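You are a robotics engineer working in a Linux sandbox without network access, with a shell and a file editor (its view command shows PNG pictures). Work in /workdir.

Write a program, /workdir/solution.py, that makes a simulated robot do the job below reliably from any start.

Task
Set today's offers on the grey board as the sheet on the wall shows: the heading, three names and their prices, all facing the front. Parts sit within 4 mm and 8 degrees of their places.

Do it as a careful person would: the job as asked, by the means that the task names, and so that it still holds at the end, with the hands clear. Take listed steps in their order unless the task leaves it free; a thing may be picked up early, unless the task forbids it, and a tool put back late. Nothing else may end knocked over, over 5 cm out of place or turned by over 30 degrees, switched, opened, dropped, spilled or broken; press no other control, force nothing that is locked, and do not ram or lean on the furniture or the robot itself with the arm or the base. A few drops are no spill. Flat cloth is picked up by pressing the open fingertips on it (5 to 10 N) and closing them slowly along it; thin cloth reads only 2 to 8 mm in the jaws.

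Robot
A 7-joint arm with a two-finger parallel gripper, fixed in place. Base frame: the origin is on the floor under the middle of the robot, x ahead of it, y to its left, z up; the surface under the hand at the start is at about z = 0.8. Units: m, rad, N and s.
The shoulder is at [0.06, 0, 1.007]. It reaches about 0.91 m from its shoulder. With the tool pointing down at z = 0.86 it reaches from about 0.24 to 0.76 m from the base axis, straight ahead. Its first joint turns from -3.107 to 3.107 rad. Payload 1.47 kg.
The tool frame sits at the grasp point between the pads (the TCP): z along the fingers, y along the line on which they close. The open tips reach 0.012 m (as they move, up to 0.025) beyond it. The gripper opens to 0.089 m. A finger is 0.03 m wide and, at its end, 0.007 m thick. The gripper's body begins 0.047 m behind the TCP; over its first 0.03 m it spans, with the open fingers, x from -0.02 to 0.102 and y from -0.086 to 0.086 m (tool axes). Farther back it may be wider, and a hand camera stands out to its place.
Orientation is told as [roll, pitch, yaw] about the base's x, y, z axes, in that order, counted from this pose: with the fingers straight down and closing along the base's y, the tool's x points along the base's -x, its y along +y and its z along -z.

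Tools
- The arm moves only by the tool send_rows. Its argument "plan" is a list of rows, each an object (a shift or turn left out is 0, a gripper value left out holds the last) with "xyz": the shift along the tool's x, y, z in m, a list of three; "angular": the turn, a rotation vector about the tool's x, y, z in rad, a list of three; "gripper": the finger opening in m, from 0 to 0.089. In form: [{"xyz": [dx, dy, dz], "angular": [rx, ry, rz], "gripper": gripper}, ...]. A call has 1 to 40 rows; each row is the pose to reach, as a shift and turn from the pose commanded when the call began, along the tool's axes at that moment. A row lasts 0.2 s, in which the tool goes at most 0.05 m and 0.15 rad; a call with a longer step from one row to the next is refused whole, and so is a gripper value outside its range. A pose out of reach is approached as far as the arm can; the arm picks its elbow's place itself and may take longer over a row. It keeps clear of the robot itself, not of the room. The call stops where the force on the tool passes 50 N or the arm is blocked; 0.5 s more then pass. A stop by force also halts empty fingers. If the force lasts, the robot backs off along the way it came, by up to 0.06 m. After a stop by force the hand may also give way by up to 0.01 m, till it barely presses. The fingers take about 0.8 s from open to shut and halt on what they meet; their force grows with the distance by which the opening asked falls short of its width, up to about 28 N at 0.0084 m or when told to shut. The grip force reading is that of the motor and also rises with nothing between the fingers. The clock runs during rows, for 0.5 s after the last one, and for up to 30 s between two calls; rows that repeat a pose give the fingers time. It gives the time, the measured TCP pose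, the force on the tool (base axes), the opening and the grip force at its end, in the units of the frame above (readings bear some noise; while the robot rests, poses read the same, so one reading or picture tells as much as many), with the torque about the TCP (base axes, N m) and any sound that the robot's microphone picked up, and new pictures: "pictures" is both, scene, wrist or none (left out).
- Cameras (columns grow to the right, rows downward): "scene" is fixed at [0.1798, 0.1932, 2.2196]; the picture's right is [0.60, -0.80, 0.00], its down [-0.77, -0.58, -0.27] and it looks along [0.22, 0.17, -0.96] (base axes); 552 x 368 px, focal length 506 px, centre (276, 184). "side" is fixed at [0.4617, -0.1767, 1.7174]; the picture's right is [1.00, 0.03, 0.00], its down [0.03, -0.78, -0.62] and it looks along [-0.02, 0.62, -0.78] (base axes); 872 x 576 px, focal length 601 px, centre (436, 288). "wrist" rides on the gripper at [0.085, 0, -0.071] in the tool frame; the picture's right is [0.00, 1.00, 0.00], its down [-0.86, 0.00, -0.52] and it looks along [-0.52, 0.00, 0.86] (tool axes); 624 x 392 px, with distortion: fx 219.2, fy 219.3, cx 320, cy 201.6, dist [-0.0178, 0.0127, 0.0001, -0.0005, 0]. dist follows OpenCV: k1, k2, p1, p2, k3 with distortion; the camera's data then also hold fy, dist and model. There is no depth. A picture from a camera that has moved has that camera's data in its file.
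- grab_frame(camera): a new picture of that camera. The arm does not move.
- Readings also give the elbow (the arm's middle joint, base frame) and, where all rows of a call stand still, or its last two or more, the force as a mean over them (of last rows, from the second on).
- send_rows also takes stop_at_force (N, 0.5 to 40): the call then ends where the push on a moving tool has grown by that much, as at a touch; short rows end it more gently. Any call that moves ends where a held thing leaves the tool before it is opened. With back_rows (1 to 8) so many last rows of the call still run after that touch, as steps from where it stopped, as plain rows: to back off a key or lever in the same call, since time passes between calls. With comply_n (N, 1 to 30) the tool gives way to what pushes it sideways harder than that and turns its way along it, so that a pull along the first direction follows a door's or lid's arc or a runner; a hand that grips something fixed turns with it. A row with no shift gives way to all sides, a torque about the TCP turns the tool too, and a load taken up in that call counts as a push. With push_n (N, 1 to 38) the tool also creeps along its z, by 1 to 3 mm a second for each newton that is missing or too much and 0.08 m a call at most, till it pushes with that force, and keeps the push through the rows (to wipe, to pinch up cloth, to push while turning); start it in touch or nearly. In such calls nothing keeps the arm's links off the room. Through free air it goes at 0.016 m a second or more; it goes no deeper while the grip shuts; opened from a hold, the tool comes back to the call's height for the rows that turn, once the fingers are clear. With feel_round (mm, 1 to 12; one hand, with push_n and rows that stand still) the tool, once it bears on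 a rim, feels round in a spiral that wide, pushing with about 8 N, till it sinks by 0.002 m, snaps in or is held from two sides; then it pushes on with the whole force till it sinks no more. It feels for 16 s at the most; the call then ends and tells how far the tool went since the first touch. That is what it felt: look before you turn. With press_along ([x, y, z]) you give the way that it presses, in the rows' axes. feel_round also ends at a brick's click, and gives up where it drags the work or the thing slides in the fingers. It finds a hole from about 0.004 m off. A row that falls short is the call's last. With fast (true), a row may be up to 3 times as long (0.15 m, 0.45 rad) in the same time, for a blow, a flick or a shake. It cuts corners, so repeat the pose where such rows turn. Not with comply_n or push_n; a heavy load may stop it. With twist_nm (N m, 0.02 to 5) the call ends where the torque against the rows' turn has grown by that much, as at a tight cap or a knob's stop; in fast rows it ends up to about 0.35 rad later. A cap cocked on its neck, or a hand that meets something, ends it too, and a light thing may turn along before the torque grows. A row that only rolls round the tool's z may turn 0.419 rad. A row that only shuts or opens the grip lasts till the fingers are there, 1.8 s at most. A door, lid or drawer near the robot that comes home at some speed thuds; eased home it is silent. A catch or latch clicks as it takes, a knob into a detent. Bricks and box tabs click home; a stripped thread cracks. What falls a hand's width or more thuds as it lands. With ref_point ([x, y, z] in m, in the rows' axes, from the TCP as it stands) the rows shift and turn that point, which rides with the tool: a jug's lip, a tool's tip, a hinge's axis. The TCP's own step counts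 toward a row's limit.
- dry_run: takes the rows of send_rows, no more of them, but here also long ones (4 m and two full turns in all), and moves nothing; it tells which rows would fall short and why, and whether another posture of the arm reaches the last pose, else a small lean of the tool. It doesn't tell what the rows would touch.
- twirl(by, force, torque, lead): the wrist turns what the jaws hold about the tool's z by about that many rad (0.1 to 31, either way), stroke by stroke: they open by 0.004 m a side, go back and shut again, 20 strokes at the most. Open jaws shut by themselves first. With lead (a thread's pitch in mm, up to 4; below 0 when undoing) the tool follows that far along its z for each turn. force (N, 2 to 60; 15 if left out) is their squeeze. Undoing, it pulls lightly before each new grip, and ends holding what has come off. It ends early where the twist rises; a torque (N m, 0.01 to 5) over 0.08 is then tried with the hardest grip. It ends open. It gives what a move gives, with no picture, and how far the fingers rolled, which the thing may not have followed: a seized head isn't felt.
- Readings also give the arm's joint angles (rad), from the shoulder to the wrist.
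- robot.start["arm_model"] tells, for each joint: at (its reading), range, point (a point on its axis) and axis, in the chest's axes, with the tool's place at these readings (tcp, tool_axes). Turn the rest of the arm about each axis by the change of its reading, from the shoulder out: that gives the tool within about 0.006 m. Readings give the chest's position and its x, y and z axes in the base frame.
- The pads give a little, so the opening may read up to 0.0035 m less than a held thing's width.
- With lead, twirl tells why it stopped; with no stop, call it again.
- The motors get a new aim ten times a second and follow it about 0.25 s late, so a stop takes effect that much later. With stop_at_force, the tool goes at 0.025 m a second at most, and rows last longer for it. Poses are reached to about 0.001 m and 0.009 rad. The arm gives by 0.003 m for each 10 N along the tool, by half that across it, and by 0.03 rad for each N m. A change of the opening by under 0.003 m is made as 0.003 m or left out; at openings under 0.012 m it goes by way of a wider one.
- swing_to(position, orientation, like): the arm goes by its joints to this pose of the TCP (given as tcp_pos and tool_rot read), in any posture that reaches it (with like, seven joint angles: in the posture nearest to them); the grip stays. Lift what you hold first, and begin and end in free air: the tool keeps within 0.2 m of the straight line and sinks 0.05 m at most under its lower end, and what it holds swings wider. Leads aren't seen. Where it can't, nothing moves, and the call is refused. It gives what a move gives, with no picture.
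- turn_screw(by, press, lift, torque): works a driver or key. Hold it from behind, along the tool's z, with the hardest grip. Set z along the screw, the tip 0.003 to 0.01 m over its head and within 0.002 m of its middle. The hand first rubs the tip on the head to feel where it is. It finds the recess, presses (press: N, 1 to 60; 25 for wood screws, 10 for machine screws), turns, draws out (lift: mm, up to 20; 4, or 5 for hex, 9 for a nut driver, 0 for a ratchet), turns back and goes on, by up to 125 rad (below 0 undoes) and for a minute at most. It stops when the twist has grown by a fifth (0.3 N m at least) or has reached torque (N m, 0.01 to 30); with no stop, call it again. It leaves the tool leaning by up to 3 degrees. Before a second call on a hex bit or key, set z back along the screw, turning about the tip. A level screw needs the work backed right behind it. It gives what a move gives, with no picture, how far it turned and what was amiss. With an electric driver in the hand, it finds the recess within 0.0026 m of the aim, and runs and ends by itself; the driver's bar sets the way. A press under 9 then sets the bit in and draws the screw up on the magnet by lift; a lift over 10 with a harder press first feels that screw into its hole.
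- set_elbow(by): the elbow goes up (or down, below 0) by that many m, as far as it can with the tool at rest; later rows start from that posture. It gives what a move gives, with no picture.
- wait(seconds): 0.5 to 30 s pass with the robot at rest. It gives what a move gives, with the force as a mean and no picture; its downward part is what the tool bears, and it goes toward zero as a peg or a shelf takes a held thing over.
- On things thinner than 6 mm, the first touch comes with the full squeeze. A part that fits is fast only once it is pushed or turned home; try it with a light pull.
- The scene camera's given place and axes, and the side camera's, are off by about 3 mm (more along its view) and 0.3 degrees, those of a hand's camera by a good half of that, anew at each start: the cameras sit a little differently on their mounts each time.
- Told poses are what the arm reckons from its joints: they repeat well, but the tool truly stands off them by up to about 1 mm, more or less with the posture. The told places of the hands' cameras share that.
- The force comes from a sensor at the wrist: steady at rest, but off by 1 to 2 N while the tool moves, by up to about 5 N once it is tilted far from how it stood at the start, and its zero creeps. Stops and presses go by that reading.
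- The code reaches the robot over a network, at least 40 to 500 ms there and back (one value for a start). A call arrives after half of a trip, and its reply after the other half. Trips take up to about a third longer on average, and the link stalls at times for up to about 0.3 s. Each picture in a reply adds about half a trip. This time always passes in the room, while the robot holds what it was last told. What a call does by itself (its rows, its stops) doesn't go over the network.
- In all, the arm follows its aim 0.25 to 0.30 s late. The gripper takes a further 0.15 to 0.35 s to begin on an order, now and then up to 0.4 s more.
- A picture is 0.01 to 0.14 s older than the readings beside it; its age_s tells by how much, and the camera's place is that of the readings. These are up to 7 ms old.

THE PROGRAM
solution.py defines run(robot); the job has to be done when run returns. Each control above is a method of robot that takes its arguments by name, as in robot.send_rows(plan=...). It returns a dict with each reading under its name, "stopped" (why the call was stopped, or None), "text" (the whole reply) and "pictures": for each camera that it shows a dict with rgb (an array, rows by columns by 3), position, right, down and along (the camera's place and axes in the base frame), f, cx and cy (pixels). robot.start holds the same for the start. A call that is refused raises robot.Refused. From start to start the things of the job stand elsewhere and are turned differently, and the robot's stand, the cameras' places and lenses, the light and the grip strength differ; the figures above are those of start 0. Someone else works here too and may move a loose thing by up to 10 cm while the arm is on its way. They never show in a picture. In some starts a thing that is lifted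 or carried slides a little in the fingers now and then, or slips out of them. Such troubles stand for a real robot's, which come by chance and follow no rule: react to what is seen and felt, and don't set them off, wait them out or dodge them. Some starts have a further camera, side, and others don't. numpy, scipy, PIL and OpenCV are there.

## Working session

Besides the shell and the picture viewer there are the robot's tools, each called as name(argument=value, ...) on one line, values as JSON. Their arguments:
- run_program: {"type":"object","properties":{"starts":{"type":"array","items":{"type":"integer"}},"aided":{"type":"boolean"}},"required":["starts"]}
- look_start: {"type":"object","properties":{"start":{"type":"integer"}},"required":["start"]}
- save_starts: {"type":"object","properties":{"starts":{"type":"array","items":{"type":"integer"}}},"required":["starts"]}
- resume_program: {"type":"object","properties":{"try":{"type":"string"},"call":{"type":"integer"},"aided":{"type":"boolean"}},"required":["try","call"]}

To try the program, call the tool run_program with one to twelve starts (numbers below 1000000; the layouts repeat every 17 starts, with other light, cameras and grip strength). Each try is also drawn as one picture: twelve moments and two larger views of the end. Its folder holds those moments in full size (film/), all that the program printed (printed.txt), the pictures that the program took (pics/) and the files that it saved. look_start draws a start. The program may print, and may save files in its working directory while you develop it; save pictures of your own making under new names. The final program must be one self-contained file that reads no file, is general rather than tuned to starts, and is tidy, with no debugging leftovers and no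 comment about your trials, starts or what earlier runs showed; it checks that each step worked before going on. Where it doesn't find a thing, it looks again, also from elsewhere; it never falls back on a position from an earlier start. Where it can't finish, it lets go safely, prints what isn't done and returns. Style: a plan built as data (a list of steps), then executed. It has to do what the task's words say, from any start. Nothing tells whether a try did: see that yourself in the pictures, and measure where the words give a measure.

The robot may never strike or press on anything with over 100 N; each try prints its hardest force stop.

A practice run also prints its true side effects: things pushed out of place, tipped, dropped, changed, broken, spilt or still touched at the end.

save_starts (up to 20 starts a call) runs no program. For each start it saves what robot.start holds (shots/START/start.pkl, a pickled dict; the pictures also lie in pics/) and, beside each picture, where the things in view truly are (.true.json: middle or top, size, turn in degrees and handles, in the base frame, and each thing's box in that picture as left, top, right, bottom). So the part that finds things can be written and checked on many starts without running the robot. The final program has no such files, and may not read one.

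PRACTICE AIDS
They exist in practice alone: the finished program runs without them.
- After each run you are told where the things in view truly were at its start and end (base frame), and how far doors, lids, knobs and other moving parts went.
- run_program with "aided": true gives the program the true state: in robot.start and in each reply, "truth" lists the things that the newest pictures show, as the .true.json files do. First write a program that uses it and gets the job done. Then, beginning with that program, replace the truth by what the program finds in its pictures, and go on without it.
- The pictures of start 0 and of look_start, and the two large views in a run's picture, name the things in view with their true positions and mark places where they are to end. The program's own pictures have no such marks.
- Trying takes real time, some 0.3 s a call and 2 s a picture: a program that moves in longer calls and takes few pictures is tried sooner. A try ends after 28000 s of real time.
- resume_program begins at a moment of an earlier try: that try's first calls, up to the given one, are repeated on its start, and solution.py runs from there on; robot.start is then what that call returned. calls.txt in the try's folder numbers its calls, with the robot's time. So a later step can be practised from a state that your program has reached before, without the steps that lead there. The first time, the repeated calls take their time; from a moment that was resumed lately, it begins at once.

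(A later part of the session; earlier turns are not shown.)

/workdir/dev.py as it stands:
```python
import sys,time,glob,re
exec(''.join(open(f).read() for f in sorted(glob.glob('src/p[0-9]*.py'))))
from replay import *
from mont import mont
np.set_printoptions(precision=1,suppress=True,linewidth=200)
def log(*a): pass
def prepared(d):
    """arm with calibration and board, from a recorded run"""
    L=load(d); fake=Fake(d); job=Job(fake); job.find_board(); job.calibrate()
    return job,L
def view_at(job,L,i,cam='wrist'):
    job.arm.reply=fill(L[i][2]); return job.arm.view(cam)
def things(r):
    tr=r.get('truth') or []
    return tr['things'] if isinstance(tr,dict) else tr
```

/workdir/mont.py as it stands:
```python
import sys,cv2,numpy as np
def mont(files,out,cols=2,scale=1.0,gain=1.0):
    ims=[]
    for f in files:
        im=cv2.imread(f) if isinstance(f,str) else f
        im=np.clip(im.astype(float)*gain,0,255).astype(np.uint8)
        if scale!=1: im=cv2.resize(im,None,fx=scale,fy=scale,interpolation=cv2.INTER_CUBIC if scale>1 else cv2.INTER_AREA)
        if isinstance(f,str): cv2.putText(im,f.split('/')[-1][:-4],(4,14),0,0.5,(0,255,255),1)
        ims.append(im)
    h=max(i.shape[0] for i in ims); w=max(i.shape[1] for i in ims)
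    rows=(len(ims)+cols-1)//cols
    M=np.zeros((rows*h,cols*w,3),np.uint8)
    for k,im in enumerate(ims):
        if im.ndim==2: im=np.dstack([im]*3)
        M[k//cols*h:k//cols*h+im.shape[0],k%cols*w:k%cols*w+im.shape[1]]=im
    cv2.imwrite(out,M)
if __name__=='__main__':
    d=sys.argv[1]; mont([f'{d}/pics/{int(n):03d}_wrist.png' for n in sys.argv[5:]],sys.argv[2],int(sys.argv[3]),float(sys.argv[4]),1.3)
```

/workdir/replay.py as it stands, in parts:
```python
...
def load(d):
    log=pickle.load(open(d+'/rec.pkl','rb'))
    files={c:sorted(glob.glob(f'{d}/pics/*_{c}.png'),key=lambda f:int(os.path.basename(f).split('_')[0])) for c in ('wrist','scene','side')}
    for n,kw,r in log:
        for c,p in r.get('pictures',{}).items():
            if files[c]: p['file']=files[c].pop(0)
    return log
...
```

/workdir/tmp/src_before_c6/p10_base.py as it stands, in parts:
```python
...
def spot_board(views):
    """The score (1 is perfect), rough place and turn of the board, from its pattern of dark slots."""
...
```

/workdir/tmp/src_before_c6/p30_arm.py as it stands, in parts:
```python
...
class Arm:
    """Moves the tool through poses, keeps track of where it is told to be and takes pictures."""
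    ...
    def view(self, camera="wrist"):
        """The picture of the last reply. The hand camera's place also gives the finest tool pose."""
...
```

run_program(starts=[200,201,202,203,204,205,206,207,208,209,210,211])

```text
start 200: the program ran to its end; ended at 361 s after 139 calls; force stops 0; side effects: none; picture: runs/018_start200/film.png
truly, at the start (base frame, m): heading plate middle [0.359, 0.595, 0.83], turned -36.0 degrees; noodle name plate middle [0.297, 0.511, 0.83], turned -36.0 degrees; number seven tile middle [0.555, 0.167, 0.83], turned -45.0 degrees; number eight tile middle [0.508, 0.121, 0.83], turned -45.0 degrees; number zero tile middle [0.553, 0.075, 0.83], turned -45.0 degrees; salt name plate middle [0.235, 0.427, 0.83], turned -36.0 degrees; number eight tile middle [0.647, 0.168, 0.83], turned -45.0 degrees; number two tile middle [0.692, 0.123, 0.83], turned -45.0 degrees; number five tile middle [0.598, 0.03, 0.83], turned -45.0 degrees; vinegar name plate middle [0.328, 0.553, 0.83], turned -36.0 degrees; number seven tile middle [0.694, 0.215, 0.83], turned -45.0 degrees; number four tile middle [0.649, 0.26, 0.83], turned -45.0 degrees; number zero tile middle [0.602, 0.214, 0.83], turned -45.0 degrees; polenta name plate middle [0.266, 0.469, 0.83], turned -36.0 degrees; offers board middle [0.468, 0.327, 0.851], turned -45.0 degrees; name plate holder middle [0.297, 0.511, 0.809], turned -36.0 degrees
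truly, at the end (base frame, m): heading plate middle [0.526, 0.385, 0.914], turned -45.0 degrees; noodle name plate middle [0.448, 0.386, 0.888], turned -45.0 degrees; number seven tile middle [0.426, 0.253, 0.836], turned -45.0 degrees; number eight tile middle [0.528, 0.306, 0.888], turned -45.0 degrees; number zero tile middle [0.475, 0.204, 0.836], turned -45.0 degrees; salt name plate middle [0.41, 0.347, 0.862], turned -45.0 degrees; number eight tile middle [0.464, 0.292, 0.862], turned -45.0 degrees; number two tile middle [0.49, 0.267, 0.862], turned -45.0 degrees; number five tile middle [0.514, 0.242, 0.862], turned -44.0 degrees; vinegar name plate middle [0.371, 0.308, 0.836], turned -45.0 degrees; number seven tile middle [0.504, 0.331, 0.888], turned -45.0 degrees; number four tile middle [0.451, 0.229, 0.836], turned -45.0 degrees; number zero tile middle [0.553, 0.281, 0.888], turned -45.0 degrees; offers board middle [0.468, 0.327, 0.851], turned -45.0 degrees; number three tile middle [0.6, 0.122, 0.83], turned -45.0 degrees; polenta name plate middle [0.266, 0.469, 0.83], turned -36.0 degrees

start 201: the program ran to its end; ended at 405 s after 162 calls; force stops 0; side effects: none; picture: runs/018_start201/film.png
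truly, at the start (base frame, m): heading plate middle [0.254, 0.621, 0.83], turned -38.0 degrees; noodle name plate middle [0.19, 0.54, 0.83], turned -38.0 degrees; number seven tile middle [0.529, 0.251, 0.83], turned -42.0 degrees; number eight tile middle [0.484, 0.202, 0.83], turned -42.0 degrees; number zero tile middle [0.532, 0.159, 0.83], turned -42.0 degrees; salt name plate middle [0.125, 0.458, 0.83], turned -38.0 degrees; number eight tile middle [0.62, 0.257, 0.83], turned -42.0 degrees; number two tile middle [0.668, 0.214, 0.83], turned -42.0 degrees; number five tile middle [0.579, 0.116, 0.83], turned -42.0 degrees; vinegar name plate middle [0.222, 0.58, 0.83], turned -38.0 degrees; number seven tile middle [0.665, 0.306, 0.83], turned -42.0 degrees; number four tile middle [0.617, 0.349, 0.83], turned -42.0 degrees; number zero tile middle [0.573, 0.3, 0.83], turned -42.0 degrees; polenta name plate middle [0.158, 0.499, 0.83], turned -38.0 degrees; name plate holder middle [0.19, 0.54, 0.809], turned -38.0 degrees; offers board middle [0.398, 0.398, 0.851], turned -45.0 degrees
truly, at the end (base frame, m): heading plate middle [0.456, 0.457, 0.914], turned -45.0 degrees; noodle name plate middle [0.378, 0.457, 0.888], turned -45.0 degrees; number seven tile middle [0.433, 0.402, 0.888], turned -45.0 degrees; number eight tile middle [0.457, 0.377, 0.888], turned -45.0 degrees; number zero tile middle [0.482, 0.352, 0.888], turned -45.0 degrees; salt name plate middle [0.339, 0.418, 0.862], turned -45.0 degrees; number eight tile middle [0.394, 0.363, 0.862], turned -45.0 degrees; number two tile middle [0.419, 0.338, 0.862], turned -45.0 degrees; number five tile middle [0.443, 0.314, 0.862], turned -45.0 degrees; vinegar name plate middle [0.3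, 0.379, 0.836], turned -45.0 degrees; number seven tile middle [0.355, 0.324, 0.836], turned -45.0 degrees; number four tile middle [0.379, 0.3, 0.836], turned -45.0 degrees; number zero tile middle [0.405, 0.274, 0.836], turned -45.0 degrees; offers board middle [0.398, 0.398, 0.851], turned -45.0 degrees; polenta name plate middle [0.158, 0.499, 0.83], turned -38.0 degrees; name plate holder middle [0.19, 0.54, 0.809], turned -38.0 degrees

start 202: the program ran to its end; ended at 10 s after 2 calls; force stops 2, the hardest at 72 N; side effects: none; picture: runs/018_start202/film.png
truly, at the start (base frame, m): heading plate middle [0.318, 0.61, 0.83], turned -52.0 degrees; noodle name plate middle [0.236, 0.546, 0.83], turned -52.0 degrees; number seven tile middle [0.547, 0.214, 0.83], turned -51.0 degrees; number eight tile middle [0.496, 0.172, 0.83], turned -51.0 degrees; number zero tile middle [0.536, 0.122, 0.83], turned -51.0 degrees; salt name plate middle [0.154, 0.481, 0.83], turned -52.0 degrees; number eight tile middle [0.639, 0.205, 0.83], turned -51.0 degrees; number two tile middle [0.679, 0.155, 0.83], turned -51.0 degrees; number five tile middle [0.576, 0.073, 0.83], turned -51.0 degrees; vinegar name plate middle [0.277, 0.578, 0.83], turned -52.0 degrees; number seven tile middle [0.69, 0.247, 0.83], turned -51.0 degrees; number four tile middle [0.65, 0.296, 0.83], turned -51.0 degrees; number zero tile middle [0.599, 0.255, 0.83], turned -51.0 degrees; number three tile middle [0.588, 0.164, 0.83], turned -51.0 degrees; number one tile middle [0.628, 0.114, 0.83], turned -51.0 degrees; number tile holder middle [0.613, 0.184, 0.809], turned -51.0 degrees
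truly, at the end (base frame, m): heading plate middle [0.318, 0.61, 0.83], turned -52.0 degrees; noodle name plate middle [0.236, 0.546, 0.83], turned -52.0 degrees; number seven tile middle [0.547, 0.214, 0.83], turned -51.0 degrees; number eight tile middle [0.496, 0.172, 0.83], turned -51.0 degrees; number zero tile middle [0.536, 0.122, 0.83], turned -51.0 degrees; salt name plate middle [0.154, 0.481, 0.83], turned -52.0 degrees; number eight tile middle [0.639, 0.205, 0.83], turned -51.0 degrees; number two tile middle [0.679, 0.155, 0.83], turned -51.0 degrees; number five tile middle [0.576, 0.073, 0.83], turned -51.0 degrees; vinegar name plate middle [0.277, 0.578, 0.83], turned -52.0 degrees; number seven tile middle [0.69, 0.247, 0.83], turned -51.0 degrees; number four tile middle [0.65, 0.296, 0.83], turned -51.0 degrees; number zero tile middle [0.599, 0.255, 0.83], turned -51.0 degrees; offers board middle [0.433, 0.362, 0.851], turned -45.0 degrees; name plate holder middle [0.236, 0.546, 0.809], turned -52.0 degrees; polenta name plate middle [0.195, 0.514, 0.83], turned -52.0 degrees
Not done: find the board (the arm did not get through (stopped in row 23: the force on the tool passed its limit at 72 N (the readings are from after the stop); the commanded pose is now the measured one)).
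Not done: the offers are not set.
Not done: move the hand clear (the arm did not get through (stopped in row 3: the force on the tool passed its limit at 70 N (the readings are from after the stop); the commanded pose is now the measured one)).

start 203: the program ran to its end; ended at 399 s after 153 calls; force stops 0; side effects: none; picture: runs/018_start203/film.png
truly, at the start (base frame, m): heading plate middle [0.389, 0.499, 0.83], turned -35.0 degrees; noodle name plate middle [0.329, 0.413, 0.83], turned -35.0 degrees; number seven tile middle [0.631, 0.067, 0.83], turned -39.0 degrees; number eight tile middle [0.589, 0.015, 0.83], turned -39.0 degrees; number zero tile middle [0.639, -0.025, 0.83], turned -39.0 degrees; salt name plate middle [0.27, 0.328, 0.83], turned -35.0 degrees; number eight tile middle [0.722, 0.078, 0.83], turned -39.0 degrees; number two tile middle [0.772, 0.039, 0.83], turned -39.0 degrees; number five tile middle [0.689, -0.065, 0.83], turned -39.0 degrees; vinegar name plate middle [0.359, 0.456, 0.83], turned -35.0 degrees; number seven tile middle [0.763, 0.13, 0.83], turned -39.0 degrees; number four tile middle [0.713, 0.17, 0.83], turned -39.0 degrees; number zero tile middle [0.672, 0.118, 0.83], turned -39.0 degrees; offers board middle [0.504, 0.221, 0.851], turned -45.0 degrees; number three tile middle [0.681, 0.027, 0.83], turned -39.0 degrees
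truly, at the end (base frame, m): heading plate middle [0.562, 0.28, 0.914], turned -45.0 degrees; noodle name plate middle [0.484, 0.28, 0.888], turned -45.0 degrees; number seven tile middle [0.539, 0.225, 0.888], turned -45.0 degrees; number eight tile middle [0.564, 0.2, 0.888], turned -45.0 degrees; number zero tile middle [0.588, 0.176, 0.888], turned -45.0 degrees; salt name plate middle [0.445, 0.241, 0.862], turned -45.0 degrees; number eight tile middle [0.5, 0.186, 0.862], turned -45.0 degrees; number two tile middle [0.525, 0.161, 0.862], turned -45.0 degrees; number five tile middle [0.55, 0.137, 0.862], turned -45.0 degrees; vinegar name plate middle [0.406, 0.202, 0.836], turned -45.0 degrees; number seven tile middle [0.461, 0.147, 0.836], turned -45.0 degrees; number four tile middle [0.486, 0.122, 0.836], turned -45.0 degrees; number zero tile middle [0.51, 0.098, 0.836], turned -45.0 degrees; offers board middle [0.504, 0.221, 0.851], turned -45.0 degrees; polenta name plate middle [0.3, 0.37, 0.83], turned -35.0 degrees; number three tile middle [0.681, 0.028, 0.83], turned -38.0 degrees

start 204: the program ran to its end; ended at 393 s after 169 calls; force stops 0; side effects: none; picture: runs/018_start204/film.png
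truly, at the start (base frame, m): heading plate middle [0.335, 0.647, 0.83], turned -44.0 degrees; noodle name plate middle [0.263, 0.572, 0.83], turned -44.0 degrees; number seven tile middle [0.577, 0.256, 0.83], turned -44.0 degrees; number eight tile middle [0.532, 0.208, 0.83], turned -44.0 degrees; number zero tile middle [0.578, 0.164, 0.83], turned -44.0 degrees; salt name plate middle [0.19, 0.498, 0.83], turned -44.0 degrees; number eight tile middle [0.669, 0.259, 0.83], turned -44.0 degrees; number two tile middle [0.715, 0.215, 0.83], turned -44.0 degrees; number five tile middle [0.624, 0.12, 0.83], turned -44.0 degrees; vinegar name plate middle [0.299, 0.61, 0.83], turned -44.0 degrees; number seven tile middle [0.715, 0.307, 0.83], turned -44.0 degrees; number four tile middle [0.669, 0.351, 0.83], turned -44.0 degrees; number zero tile middle [0.623, 0.304, 0.83], turned -44.0 degrees; offers board middle [0.468, 0.398, 0.851], turned -45.0 degrees; number three tile middle [0.624, 0.212, 0.83], turned -44.0 degrees; number tile holder middle [0.646, 0.235, 0.809], turned -44.0 degrees
truly, at the end (base frame, m): heading plate middle [0.527, 0.456, 0.914], turned -45.0 degrees; noodle name plate middle [0.448, 0.457, 0.888], turned -45.0 degrees; number seven tile middle [0.504, 0.401, 0.888], turned -45.0 degrees; number eight tile middle [0.465, 0.363, 0.862], turned -45.0 degrees; number zero tile middle [0.475, 0.275, 0.836], turned -45.0 degrees; salt name plate middle [0.409, 0.418, 0.862], turned -45.0 degrees; number eight tile middle [0.529, 0.377, 0.888], turned -45.0 degrees; number two tile middle [0.49, 0.338, 0.862], turned -45.0 degrees; number five tile middle [0.515, 0.313, 0.862], turned -45.0 degrees; vinegar name plate middle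 [0.371, 0.379, 0.836], turned -45.0 degrees; number seven tile middle [0.426, 0.324, 0.836], turned -45.0 degrees; number four tile middle [0.451, 0.299, 0.836], turned -45.0 degrees; number zero tile middle [0.553, 0.352, 0.888], turned -45.0 degrees; offers board middle [0.468, 0.398, 0.851], turned -45.0 degrees; number three tile middle [0.624, 0.212, 0.83], turned -44.0 degrees; polenta name plate middle [0.229, 0.537, 0.83], turned -44.0 degrees

start 205: the program ran to its end; ended at 621 s after 216 calls; force stops 0; side effects: none; picture: runs/018_start205/film.png
truly, at the start (base frame, m): heading plate middle [0.353, 0.651, 0.83], turned -40.0 degrees; noodle name plate middle [0.285, 0.572, 0.83], turned -40.0 degrees; number seven tile middle [0.595, 0.225, 0.83], turned -42.0 degrees; number eight tile middle [0.551, 0.176, 0.83], turned -42.0 degrees; number zero tile middle [0.598, 0.133, 0.83], turned -42.0 degrees; salt name plate middle [0.218, 0.493, 0.83], turned -40.0 degrees; number eight tile middle [0.687, 0.231, 0.83], turned -42.0 degrees; number two tile middle [0.734, 0.188, 0.83], turned -42.0 degrees; number five tile middle [0.646, 0.09, 0.83], turned -42.0 degrees; vinegar name plate middle [0.319, 0.612, 0.83], turned -40.0 degrees; number seven tile middle [0.731, 0.28, 0.83], turned -42.0 degrees; number four tile middle [0.684, 0.323, 0.83], turned -42.0 degrees; number zero tile middle [0.64, 0.274, 0.83], turned -42.0 degrees
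truly, at the end (base frame, m): heading plate middle [0.562, 0.492, 0.914], turned -45.0 degrees; noodle name plate middle [0.483, 0.493, 0.888], turned -45.0 degrees; number seven tile middle [0.461, 0.359, 0.836], turned -45.0 degrees; number eight tile middle [0.564, 0.412, 0.888], turned -44.0 degrees; number zero tile middle [0.51, 0.31, 0.836], turned -45.0 degrees; salt name plate middle [0.445, 0.453, 0.862], turned -45.0 degrees; number eight tile middle [0.5, 0.398, 0.862], turned -45.0 degrees; number two tile middle [0.525, 0.374, 0.862], turned -45.0 degrees; number five tile middle [0.549, 0.349, 0.862], turned -45.0 degrees; vinegar name plate middle [0.406, 0.415, 0.836], turned -45.0 degrees; number seven tile middle [0.539, 0.437, 0.888], turned -45.0 degrees; number four tile middle [0.486, 0.334, 0.836], turned -45.0 degrees; number zero tile middle [0.589, 0.388, 0.888], turned -45.0 degrees; offers board middle [0.504, 0.433, 0.851], turned -45.0 degrees; polenta name plate middle [0.253, 0.534, 0.83], turned -40.0 degrees; number three tile middle [0.643, 0.182, 0.83], turned -42.0 degrees

start 206: the program ran to its end; ended at 336 s after 140 calls; force stops 0; side effects: none; picture: runs/018_start206/film.png
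truly, at the start (base frame, m): heading plate middle [0.392, 0.591, 0.83], turned -54.0 degrees; noodle name plate middle [0.308, 0.53, 0.83], turned -54.0 degrees; number seven tile middle [0.574, 0.162, 0.83], turned -47.0 degrees; number eight tile middle [0.526, 0.117, 0.83], turned -47.0 degrees; number zero tile middle [0.569, 0.07, 0.83], turned -47.0 degrees; salt name plate middle [0.224, 0.468, 0.83], turned -54.0 degrees; number eight tile middle [0.665, 0.161, 0.83], turned -47.0 degrees; number two tile middle [0.709, 0.115, 0.83], turned -47.0 degrees; number five tile middle [0.613, 0.024, 0.83], turned -47.0 degrees; vinegar name plate middle [0.35, 0.56, 0.83], turned -54.0 degrees; number seven tile middle [0.713, 0.206, 0.83], turned -47.0 degrees; number four tile middle [0.669, 0.253, 0.83], turned -47.0 degrees; number zero tile middle [0.622, 0.208, 0.83], turned -47.0 degrees; offers board middle [0.504, 0.362, 0.851], turned -45.0 degrees; number three tile middle [0.617, 0.116, 0.83], turned -47.0 degrees; number tile holder middle [0.641, 0.138, 0.809], turned -47.0 degrees
truly, at the end (base frame, m): heading plate middle [0.562, 0.421, 0.914], turned -45.0 degrees; noodle name plate middle [0.483, 0.422, 0.888], turned -45.0 degrees; number seven tile middle [0.462, 0.288, 0.836], turned -45.0 degrees; number eight tile middle [0.564, 0.341, 0.888], turned -45.0 degrees; number zero tile middle [0.588, 0.317, 0.888], turned -45.0 degrees; salt name plate middle [0.445, 0.383, 0.862], turned -45.0 degrees; number eight tile middle [0.5, 0.328, 0.862], turned -45.0 degrees; number two tile middle [0.524, 0.303, 0.862], turned -45.0 degrees; number five tile middle [0.549, 0.278, 0.862], turned -45.0 degrees; vinegar name plate middle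 [0.406, 0.343, 0.836], turned -45.0 degrees; number seven tile middle [0.539, 0.366, 0.888], turned -45.0 degrees; number four tile middle [0.486, 0.264, 0.836], turned -45.0 degrees; number zero tile middle [0.51, 0.239, 0.836], turned -45.0 degrees; offers board middle [0.504, 0.362, 0.851], turned -45.0 degrees; number three tile middle [0.617, 0.116, 0.83], turned -47.0 degrees; polenta name plate middle [0.266, 0.499, 0.83], turned -54.0 degrees

start 207: the program ran to its end; ended at 362 s after 141 calls; force stops 0; side effects: none; picture: runs/018_start207/film.png
truly, at the start (base frame, m): heading plate middle [0.347, 0.524, 0.83], turned -46.0 degrees; noodle name plate middle [0.272, 0.452, 0.83], turned -46.0 degrees; number seven tile middle [0.591, 0.09, 0.83], turned -49.0 degrees; number eight tile middle [0.541, 0.047, 0.83], turned -49.0 degrees; number zero tile middle [0.583, -0.002, 0.83], turned -49.0 degrees; salt name plate middle [0.197, 0.38, 0.83], turned -46.0 degrees; number eight tile middle [0.683, 0.084, 0.83], turned -49.0 degrees; number two tile middle [0.725, 0.036, 0.83], turned -49.0 degrees; number five tile middle [0.625, -0.05, 0.83], turned -49.0 degrees; vinegar name plate middle [0.309, 0.488, 0.83], turned -46.0 degrees; number seven tile middle [0.733, 0.127, 0.83], turned -49.0 degrees; number four tile middle [0.692, 0.176, 0.83], turned -49.0 degrees; number zero tile middle [0.641, 0.133, 0.83], turned -49.0 degrees; offers board middle [0.468, 0.256, 0.851], turned -45.0 degrees; polenta name plate middle [0.234, 0.416, 0.83], turned -46.0 degrees; name plate holder middle [0.272, 0.452, 0.809], turned -46.0 degrees
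truly, at the end (base frame, m): heading plate middle [0.527, 0.315, 0.914], turned -45.0 degrees; noodle name plate middle [0.448, 0.316, 0.888], turned -45.0 degrees; number seven tile middle [0.504, 0.26, 0.888], turned -45.0 degrees; number eight tile middle [0.529, 0.235, 0.888], turned -45.0 degrees; number zero tile middle [0.475, 0.132, 0.836], turned -45.0 degrees; salt name plate middle [0.409, 0.277, 0.862], turned -45.0 degrees; number eight tile middle [0.465, 0.221, 0.862], turned -45.0 degrees; number two tile middle [0.49, 0.197, 0.862], turned -45.0 degrees; number five tile middle [0.515, 0.172, 0.862], turned -45.0 degrees; vinegar name plate middle [0.37, 0.238, 0.836], turned -45.0 degrees; number seven tile middle [0.426, 0.182, 0.836], turned -45.0 degrees; number four tile middle [0.45, 0.158, 0.836], turned -45.0 degrees; number zero tile middle [0.553, 0.211, 0.888], turned -45.0 degrees; offers board middle [0.468, 0.256, 0.851], turned -45.0 degrees; number three tile middle [0.633, 0.041, 0.83], turned -49.0 degrees; polenta name plate middle [0.234, 0.416, 0.83], turned -46.0 degrees

start 208: the program ran to its end; ended at 455 s after 168 calls; force stops 0; side effects: none; picture: runs/018_start208/film.png
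truly, at the start (base frame, m): heading plate middle [0.454, 0.54, 0.83], turned -42.0 degrees; noodle name plate middle [0.385, 0.463, 0.83], turned -42.0 degrees; number seven tile middle [0.672, 0.121, 0.83], turned -55.0 degrees; number eight tile middle [0.617, 0.084, 0.83], turned -55.0 degrees; number zero tile middle [0.653, 0.031, 0.83], turned -55.0 degrees; salt name plate middle [0.315, 0.385, 0.83], turned -42.0 degrees; number eight tile middle [0.762, 0.106, 0.83], turned -55.0 degrees; number two tile middle [0.799, 0.053, 0.83], turned -55.0 degrees; number five tile middle [0.69, -0.022, 0.83], turned -55.0 degrees; vinegar name plate middle [0.419, 0.502, 0.83], turned -42.0 degrees; number seven tile middle [0.817, 0.143, 0.83], turned -55.0 degrees; number four tile middle [0.78, 0.196, 0.83], turned -55.0 degrees; number zero tile middle [0.726, 0.159, 0.83], turned -55.0 degrees; polenta name plate middle [0.35, 0.424, 0.83], turned -42.0 degrees; offers board middle [0.575, 0.292, 0.851], turned -45.0 degrees; name plate holder middle [0.385, 0.463, 0.809], turned -42.0 degrees
truly, at the end (base frame, m): heading plate middle [0.633, 0.35, 0.914], turned -45.0 degrees; noodle name plate middle [0.554, 0.351, 0.888], turned -45.0 degrees; number seven tile middle [0.532, 0.217, 0.836], turned -45.0 degrees; number eight tile middle [0.571, 0.257, 0.862], turned -45.0 degrees; number zero tile middle [0.582, 0.168, 0.836], turned -45.0 degrees; salt name plate middle [0.516, 0.312, 0.862], turned -45.0 degrees; number eight tile middle [0.634, 0.271, 0.888], turned -45.0 degrees; number two tile middle [0.596, 0.232, 0.862], turned -45.0 degrees; number five tile middle [0.621, 0.207, 0.862], turned -45.0 degrees; vinegar name plate middle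 [0.476, 0.273, 0.836], turned -45.0 degrees; number seven tile middle [0.61, 0.296, 0.888], turned -45.0 degrees; number four tile middle [0.557, 0.193, 0.836], turned -45.0 degrees; number zero tile middle [0.659, 0.246, 0.888], turned -45.0 degrees; offers board middle [0.575, 0.292, 0.851], turned -45.0 degrees; number three tile middle [0.709, 0.07, 0.83], turned -56.0 degrees; polenta name plate middle [0.35, 0.424, 0.83], turned -42.0 degrees
truly, parts that move: left stock cupboard door turns from 0 (shut) to 108 (open) degrees: 0 at the start, 0 to 0 on the way, 0 at the end

start 209: the program ran to its end; ended at 535 s after 189 calls; force stops 0; side effects: none; picture: runs/018_start209/film.png
truly, at the start (base frame, m): heading plate middle [0.365, 0.553, 0.83], turned -46.0 degrees; noodle name plate middle [0.29, 0.481, 0.83], turned -46.0 degrees; number seven tile middle [0.581, 0.111, 0.83], turned -47.0 degrees; number eight tile middle [0.533, 0.066, 0.83], turned -47.0 degrees; number zero tile middle [0.577, 0.019, 0.83], turned -47.0 degrees; salt name plate middle [0.216, 0.408, 0.83], turned -46.0 degrees; number eight tile middle [0.673, 0.109, 0.83], turned -47.0 degrees; number two tile middle [0.717, 0.062, 0.83], turned -47.0 degrees; number five tile middle [0.621, -0.028, 0.83], turned -47.0 degrees; vinegar name plate middle [0.328, 0.517, 0.83], turned -46.0 degrees; number seven tile middle [0.722, 0.154, 0.83], turned -47.0 degrees; number four tile middle [0.678, 0.201, 0.83], turned -47.0 degrees; number zero tile middle [0.63, 0.156, 0.83], turned -47.0 degrees; number three tile middle [0.625, 0.064, 0.83], turned -47.0 degrees; offers board middle [0.468, 0.256, 0.851], turned -45.0 degrees; number one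 tile middle [0.669, 0.017, 0.83], turned -47.0 degrees
truly, at the end (base frame, m): heading plate middle [0.527, 0.315, 0.914], turned -45.0 degrees; noodle name plate middle [0.448, 0.316, 0.888], turned -45.0 degrees; number seven tile middle [0.504, 0.26, 0.888], turned -45.0 degrees; number eight tile middle [0.528, 0.235, 0.888], turned -45.0 degrees; number zero tile middle [0.475, 0.133, 0.836], turned -45.0 degrees; salt name plate middle [0.409, 0.277, 0.862], turned -45.0 degrees; number eight tile middle [0.465, 0.222, 0.862], turned -45.0 degrees; number two tile middle [0.49, 0.197, 0.862], turned -45.0 degrees; number five tile middle [0.514, 0.172, 0.862], turned -45.0 degrees; vinegar name plate middle [0.371, 0.238, 0.836], turned -45.0 degrees; number seven tile middle [0.426, 0.182, 0.836], turned -45.0 degrees; number four tile middle [0.45, 0.158, 0.836], turned -45.0 degrees; number zero tile middle [0.553, 0.211, 0.888], turned -45.0 degrees; offers board middle [0.468, 0.256, 0.851], turned -45.0 degrees; number three tile middle [0.625, 0.064, 0.83], turned -47.0 degrees; number tile holder middle [0.649, 0.086, 0.809], turned -47.0 degrees

start 210: the program ran to its end; ended at 369 s after 141 calls; force stops 0; side effects: none; picture: runs/018_start210/film.png
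truly, at the start (base frame, m): heading plate middle [0.317, 0.529, 0.83], turned -46.0 degrees; noodle name plate middle [0.242, 0.457, 0.83], turned -46.0 degrees; number seven tile middle [0.537, 0.105, 0.83], turned -49.0 degrees; number eight tile middle [0.487, 0.062, 0.83], turned -49.0 degrees; number zero tile middle [0.529, 0.013, 0.83], turned -49.0 degrees; salt name plate middle [0.166, 0.386, 0.83], turned -46.0 degrees; number eight tile middle [0.629, 0.1, 0.83], turned -49.0 degrees; number two tile middle [0.671, 0.052, 0.83], turned -49.0 degrees; number five tile middle [0.571, -0.035, 0.83], turned -49.0 degrees; vinegar name plate middle [0.279, 0.493, 0.83], turned -46.0 degrees; number seven tile middle [0.679, 0.143, 0.83], turned -49.0 degrees; number four tile middle [0.637, 0.192, 0.83], turned -49.0 degrees; number zero tile middle [0.587, 0.148, 0.83], turned -49.0 degrees; offers board middle [0.433, 0.292, 0.851], turned -45.0 degrees; number three tile middle [0.579, 0.057, 0.83], turned -49.0 degrees; number tile holder middle [0.604, 0.078, 0.809], turned -49.0 degrees
truly, at the end (base frame, m): heading plate middle [0.492, 0.35, 0.914], turned -45.0 degrees; noodle name plate middle [0.412, 0.351, 0.888], turned -45.0 degrees; number seven tile middle [0.469, 0.295, 0.888], turned -45.0 degrees; number eight tile middle [0.43, 0.256, 0.862], turned -45.0 degrees; number zero tile middle [0.518, 0.246, 0.888], turned -45.0 degrees; salt name plate middle [0.375, 0.312, 0.862], turned -45.0 degrees; number eight tile middle [0.493, 0.27, 0.888], turned -45.0 degrees; number two tile middle [0.454, 0.232, 0.862], turned -45.0 degrees; number five tile middle [0.479, 0.207, 0.862], turned -45.0 degrees; vinegar name plate middle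 [0.336, 0.273, 0.836], turned -45.0 degrees; number seven tile middle [0.391, 0.217, 0.836], turned -45.0 degrees; number four tile middle [0.415, 0.193, 0.836], turned -45.0 degrees; number zero tile middle [0.44, 0.169, 0.836], turned -45.0 degrees; offers board middle [0.433, 0.292, 0.851], turned -45.0 degrees; polenta name plate middle [0.204, 0.422, 0.83], turned -46.0 degrees; number three tile middle [0.579, 0.057, 0.83], turned -49.0 degrees

start 211: the program ran to its end; ended at 32 s after 7 calls; force stops 0; side effects: none; picture: runs/018_start211/film.png
truly, at the start (base frame, m): heading plate middle [0.278, 0.685, 0.83], turned -42.0 degrees; noodle name plate middle [0.208, 0.607, 0.83], turned -42.0 degrees; number seven tile middle [0.488, 0.21, 0.83], turned -52.0 degrees; number eight tile middle [0.436, 0.169, 0.83], turned -52.0 degrees; number zero tile middle [0.475, 0.119, 0.83], turned -52.0 degrees; salt name plate middle [0.139, 0.53, 0.83], turned -42.0 degrees; number eight tile middle [0.579, 0.201, 0.83], turned -52.0 degrees; number two tile middle [0.619, 0.151, 0.83], turned -52.0 degrees; number five tile middle [0.515, 0.069, 0.83], turned -52.0 degrees; vinegar name plate middle [0.243, 0.646, 0.83], turned -42.0 degrees; number seven tile middle [0.631, 0.242, 0.83], turned -52.0 degrees; number four tile middle [0.591, 0.292, 0.83], turned -52.0 degrees; number zero tile middle [0.539, 0.251, 0.83], turned -52.0 degrees; offers board middle [0.398, 0.398, 0.851], turned -45.0 degrees; number three tile middle [0.527, 0.16, 0.83], turned -52.0 degrees; number tile holder middle [0.553, 0.181, 0.809], turned -52.0 degrees
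truly, at the end (base frame, m): heading plate middle [0.278, 0.685, 0.83], turned -42.0 degrees; noodle name plate middle [0.208, 0.607, 0.83], turned -42.0 degrees; number seven tile middle [0.488, 0.21, 0.83], turned -52.0 degrees; number eight tile middle [0.436, 0.169, 0.83], turned -52.0 degrees; number zero tile middle [0.475, 0.119, 0.83], turned -52.0 degrees; salt name plate middle [0.139, 0.53, 0.83], turned -42.0 degrees; number eight tile middle [0.579, 0.201, 0.83], turned -52.0 degrees; number two tile middle [0.619, 0.151, 0.83], turned -52.0 degrees; number five tile middle [0.515, 0.069, 0.83], turned -52.0 degrees; vinegar name plate middle [0.243, 0.646, 0.83], turned -42.0 degrees; number seven tile middle [0.631, 0.242, 0.83], turned -52.0 degrees; number four tile middle [0.591, 0.292, 0.83], turned -52.0 degrees; number zero tile middle [0.539, 0.251, 0.83], turned -52.0 degrees; offers board middle [0.398, 0.398, 0.851], turned -45.0 degrees; number three tile middle [0.527, 0.16, 0.83], turned -52.0 degrees; number tile holder middle [0.553, 0.181, 0.809], turned -52.0 degrees
Not done: check the hand camera against the board (the views of the board do not agree).
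Not done: the offers are not set.
```

View /workdir/runs/018_start202/film.png

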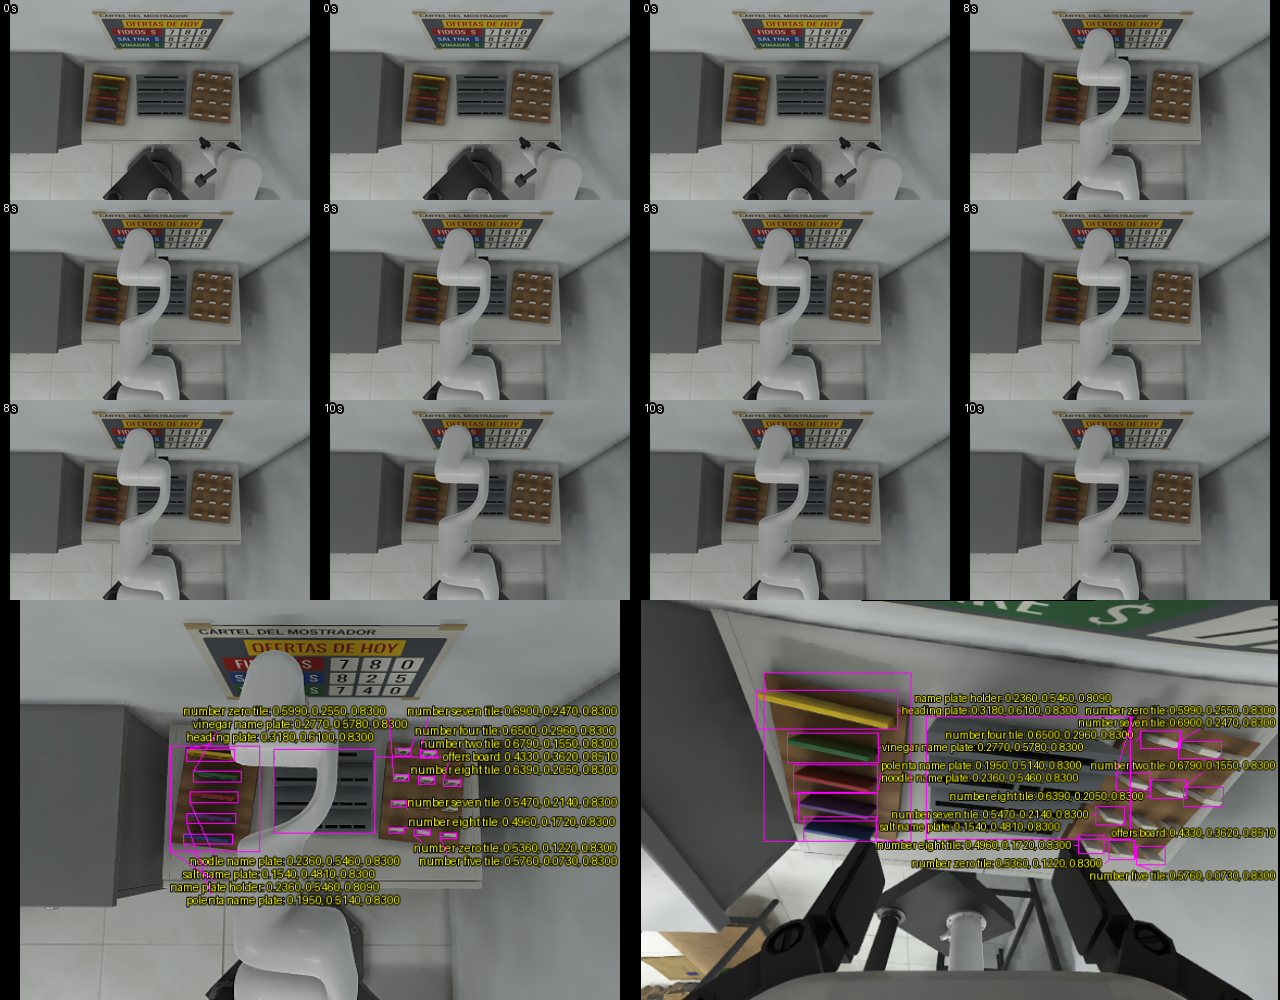

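```bash
cd /workdir; for s in 202 211; do ls runs/018_start$s runs/018_start$s/pics; cut -c1-330 runs/018_start$s/calls.txt; done; cat replay.py
```

```text
runs/018_start202:
calls.txt
film
film.png
pics
printed.txt
solution.py

runs/018_start202/pics:
000_scene.json
000_scene.png
000_side.json
000_side.png
000_wrist.json
000_wrist.png
001_scene.json
001_scene.png
001_wrist.json
001_wrist.png
002_wrist.json
002_wrist.png
1 8.5 s send_rows
2 9.9 s send_rows
runs/018_start211:
calls.txt
film
film.png
pics
printed.txt
solution.py

runs/018_start211/pics:
000_scene.json
000_scene.png
000_side.json
000_side.png
000_wrist.json
000_wrist.png
001_scene.json
001_scene.png
001_wrist.json
001_wrist.png
004_wrist.json
004_wrist.png
005_wrist.json
005_wrist.png
007_wrist.json
007_wrist.png
008_wrist.json
008_wrist.png
010_wrist.json
010_wrist.png
1 6.1 s send_rows
2 11.8 s send_rows
3 13.7 s send_rows
4 18.1 s send_rows
5 22.5 s send_rows
6 26.8 s send_rows
7 31.4 s send_rows
import pickle,glob,cv2,numpy as np,os
def load(d):
    log=pickle.load(open(d+'/rec.pkl','rb'))
    files={c:sorted(glob.glob(f'{d}/pics/*_{c}.png'),key=lambda f:int(os.path.basename(f).split('_')[0])) for c in ('wrist','scene','side')}
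    for n,kw,r in log:
        for c,p in r.get('pictures',{}).items():
            if files[c]: p['file']=files[c].pop(0)
    return log
def fill(r):
    r=dict(r); r['pictures']={c:dict(p,rgb=cv2.imread(p['file'])[:,:,::-1].copy()) for c,p in r.get('pictures',{}).items() if 'file' in p}
    return r
class End(BaseException): pass
class Fake:
    class Refused(Exception): pass
    def __init__(s,d):
        s.log=load(d); s.i=0; s.start=fill(s.log[0][2])
    def __getattr__(s,n):
        def g(**kw):
            s.i+=1
            if s.i>=len(s.log): raise End()
            m,k,r=s.log[s.i]
            if m!=n: print('DIVERGED at',s.i,m,n); raise End()
            if 'refused' in r: raise s.Refused(r['refused'])
            return fill(r)
        return g
```

save_starts(starts=[202,211])

```text
shots/202: start.pkl, pics/000_scene.true.json, pics/000_wrist.true.json, pics/000_side.true.json
shots/211: start.pkl, pics/000_scene.true.json, pics/000_wrist.true.json, pics/000_side.true.json
```

```bash
cd /workdir && ls shots | tr '\n' ' ' && cat > tspot.py <<'E'
from dev import *
import pickle, json
class R:
    class Refused(Exception): pass
def truth_board(s):
    for c in ('scene','side','wrist'):
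        try: t=json.load(open(f'shots/{s}/pics/000_{c}.true.json'))
        except Exception: continue
        for x in (t['things'] if isinstance(t,dict) else t):
            if x['name']=='offers board': return np.array(x['centre'])
def start_of(s):
    r=R(); r.start=pickle.load(open(f'shots/{s}/start.pkl','rb')); return r
if __name__=='__main__':
  for s in sys.argv[1:]:
    r=start_of(s); arm=Arm(r); tb=truth_board(s)
    print(s,'tcp',r.start['tcp_pos'],r.start['tool_rot'],'true',None if tb is None else tb*1000)
    for names in (['scene','wrist'],['scene'],['wrist'],['side']):
        if all(n in r.start['pictures'] for n in names):
            sc,pl,yaw=spot_board([arm.view(n) for n in names]); print('  ',names,round(sc,2),pl*1000,round(np.degrees(yaw)))
E
python3 tspot.py 202 211; python3 - <<'E'
import cv2
from mont import mont
mont([cv2.imread(f'runs/018_start202/pics/{n}.png') for n in ('000_scene','000_wrist')]+[cv2.imread(f'runs/018_start211/pics/{n}.png') for n in ('000_scene','001_wrist','004_wrist','005_wrist','007_wrist','008_wrist')],'tmp/a.png',2)
E
```

```text
0 1 10 11 12 13 14 15 16 2 202 211 3 4 5 6 7 8 9 202 tcp [0.3867, 0.0617, 1.1409] [0.0, 0.0, 0.0] true None
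   ['scene', 'wrist'] 0.3 [812. 747. 800.] -129
   ['scene'] 0.94 [440. 369. 800.] -45
   ['wrist'] 0.96 [431. 363. 800.] -45
   ['side'] 0.96 [437. 360. 800.] -45
211 tcp [0.3893, 0.3389, 1.1311] [0.0, 0.0, 0.0] true [398. 398. 851.]
   ['scene', 'wrist'] 0.54 [401. 393. 800.] -45
   ['scene'] 0.32 [395. 405. 800.] -45
   ['wrist'] 1.0 [401. 393. 800.] -45
   ['side'] 0.97 [401. 396. 800.] -45
```

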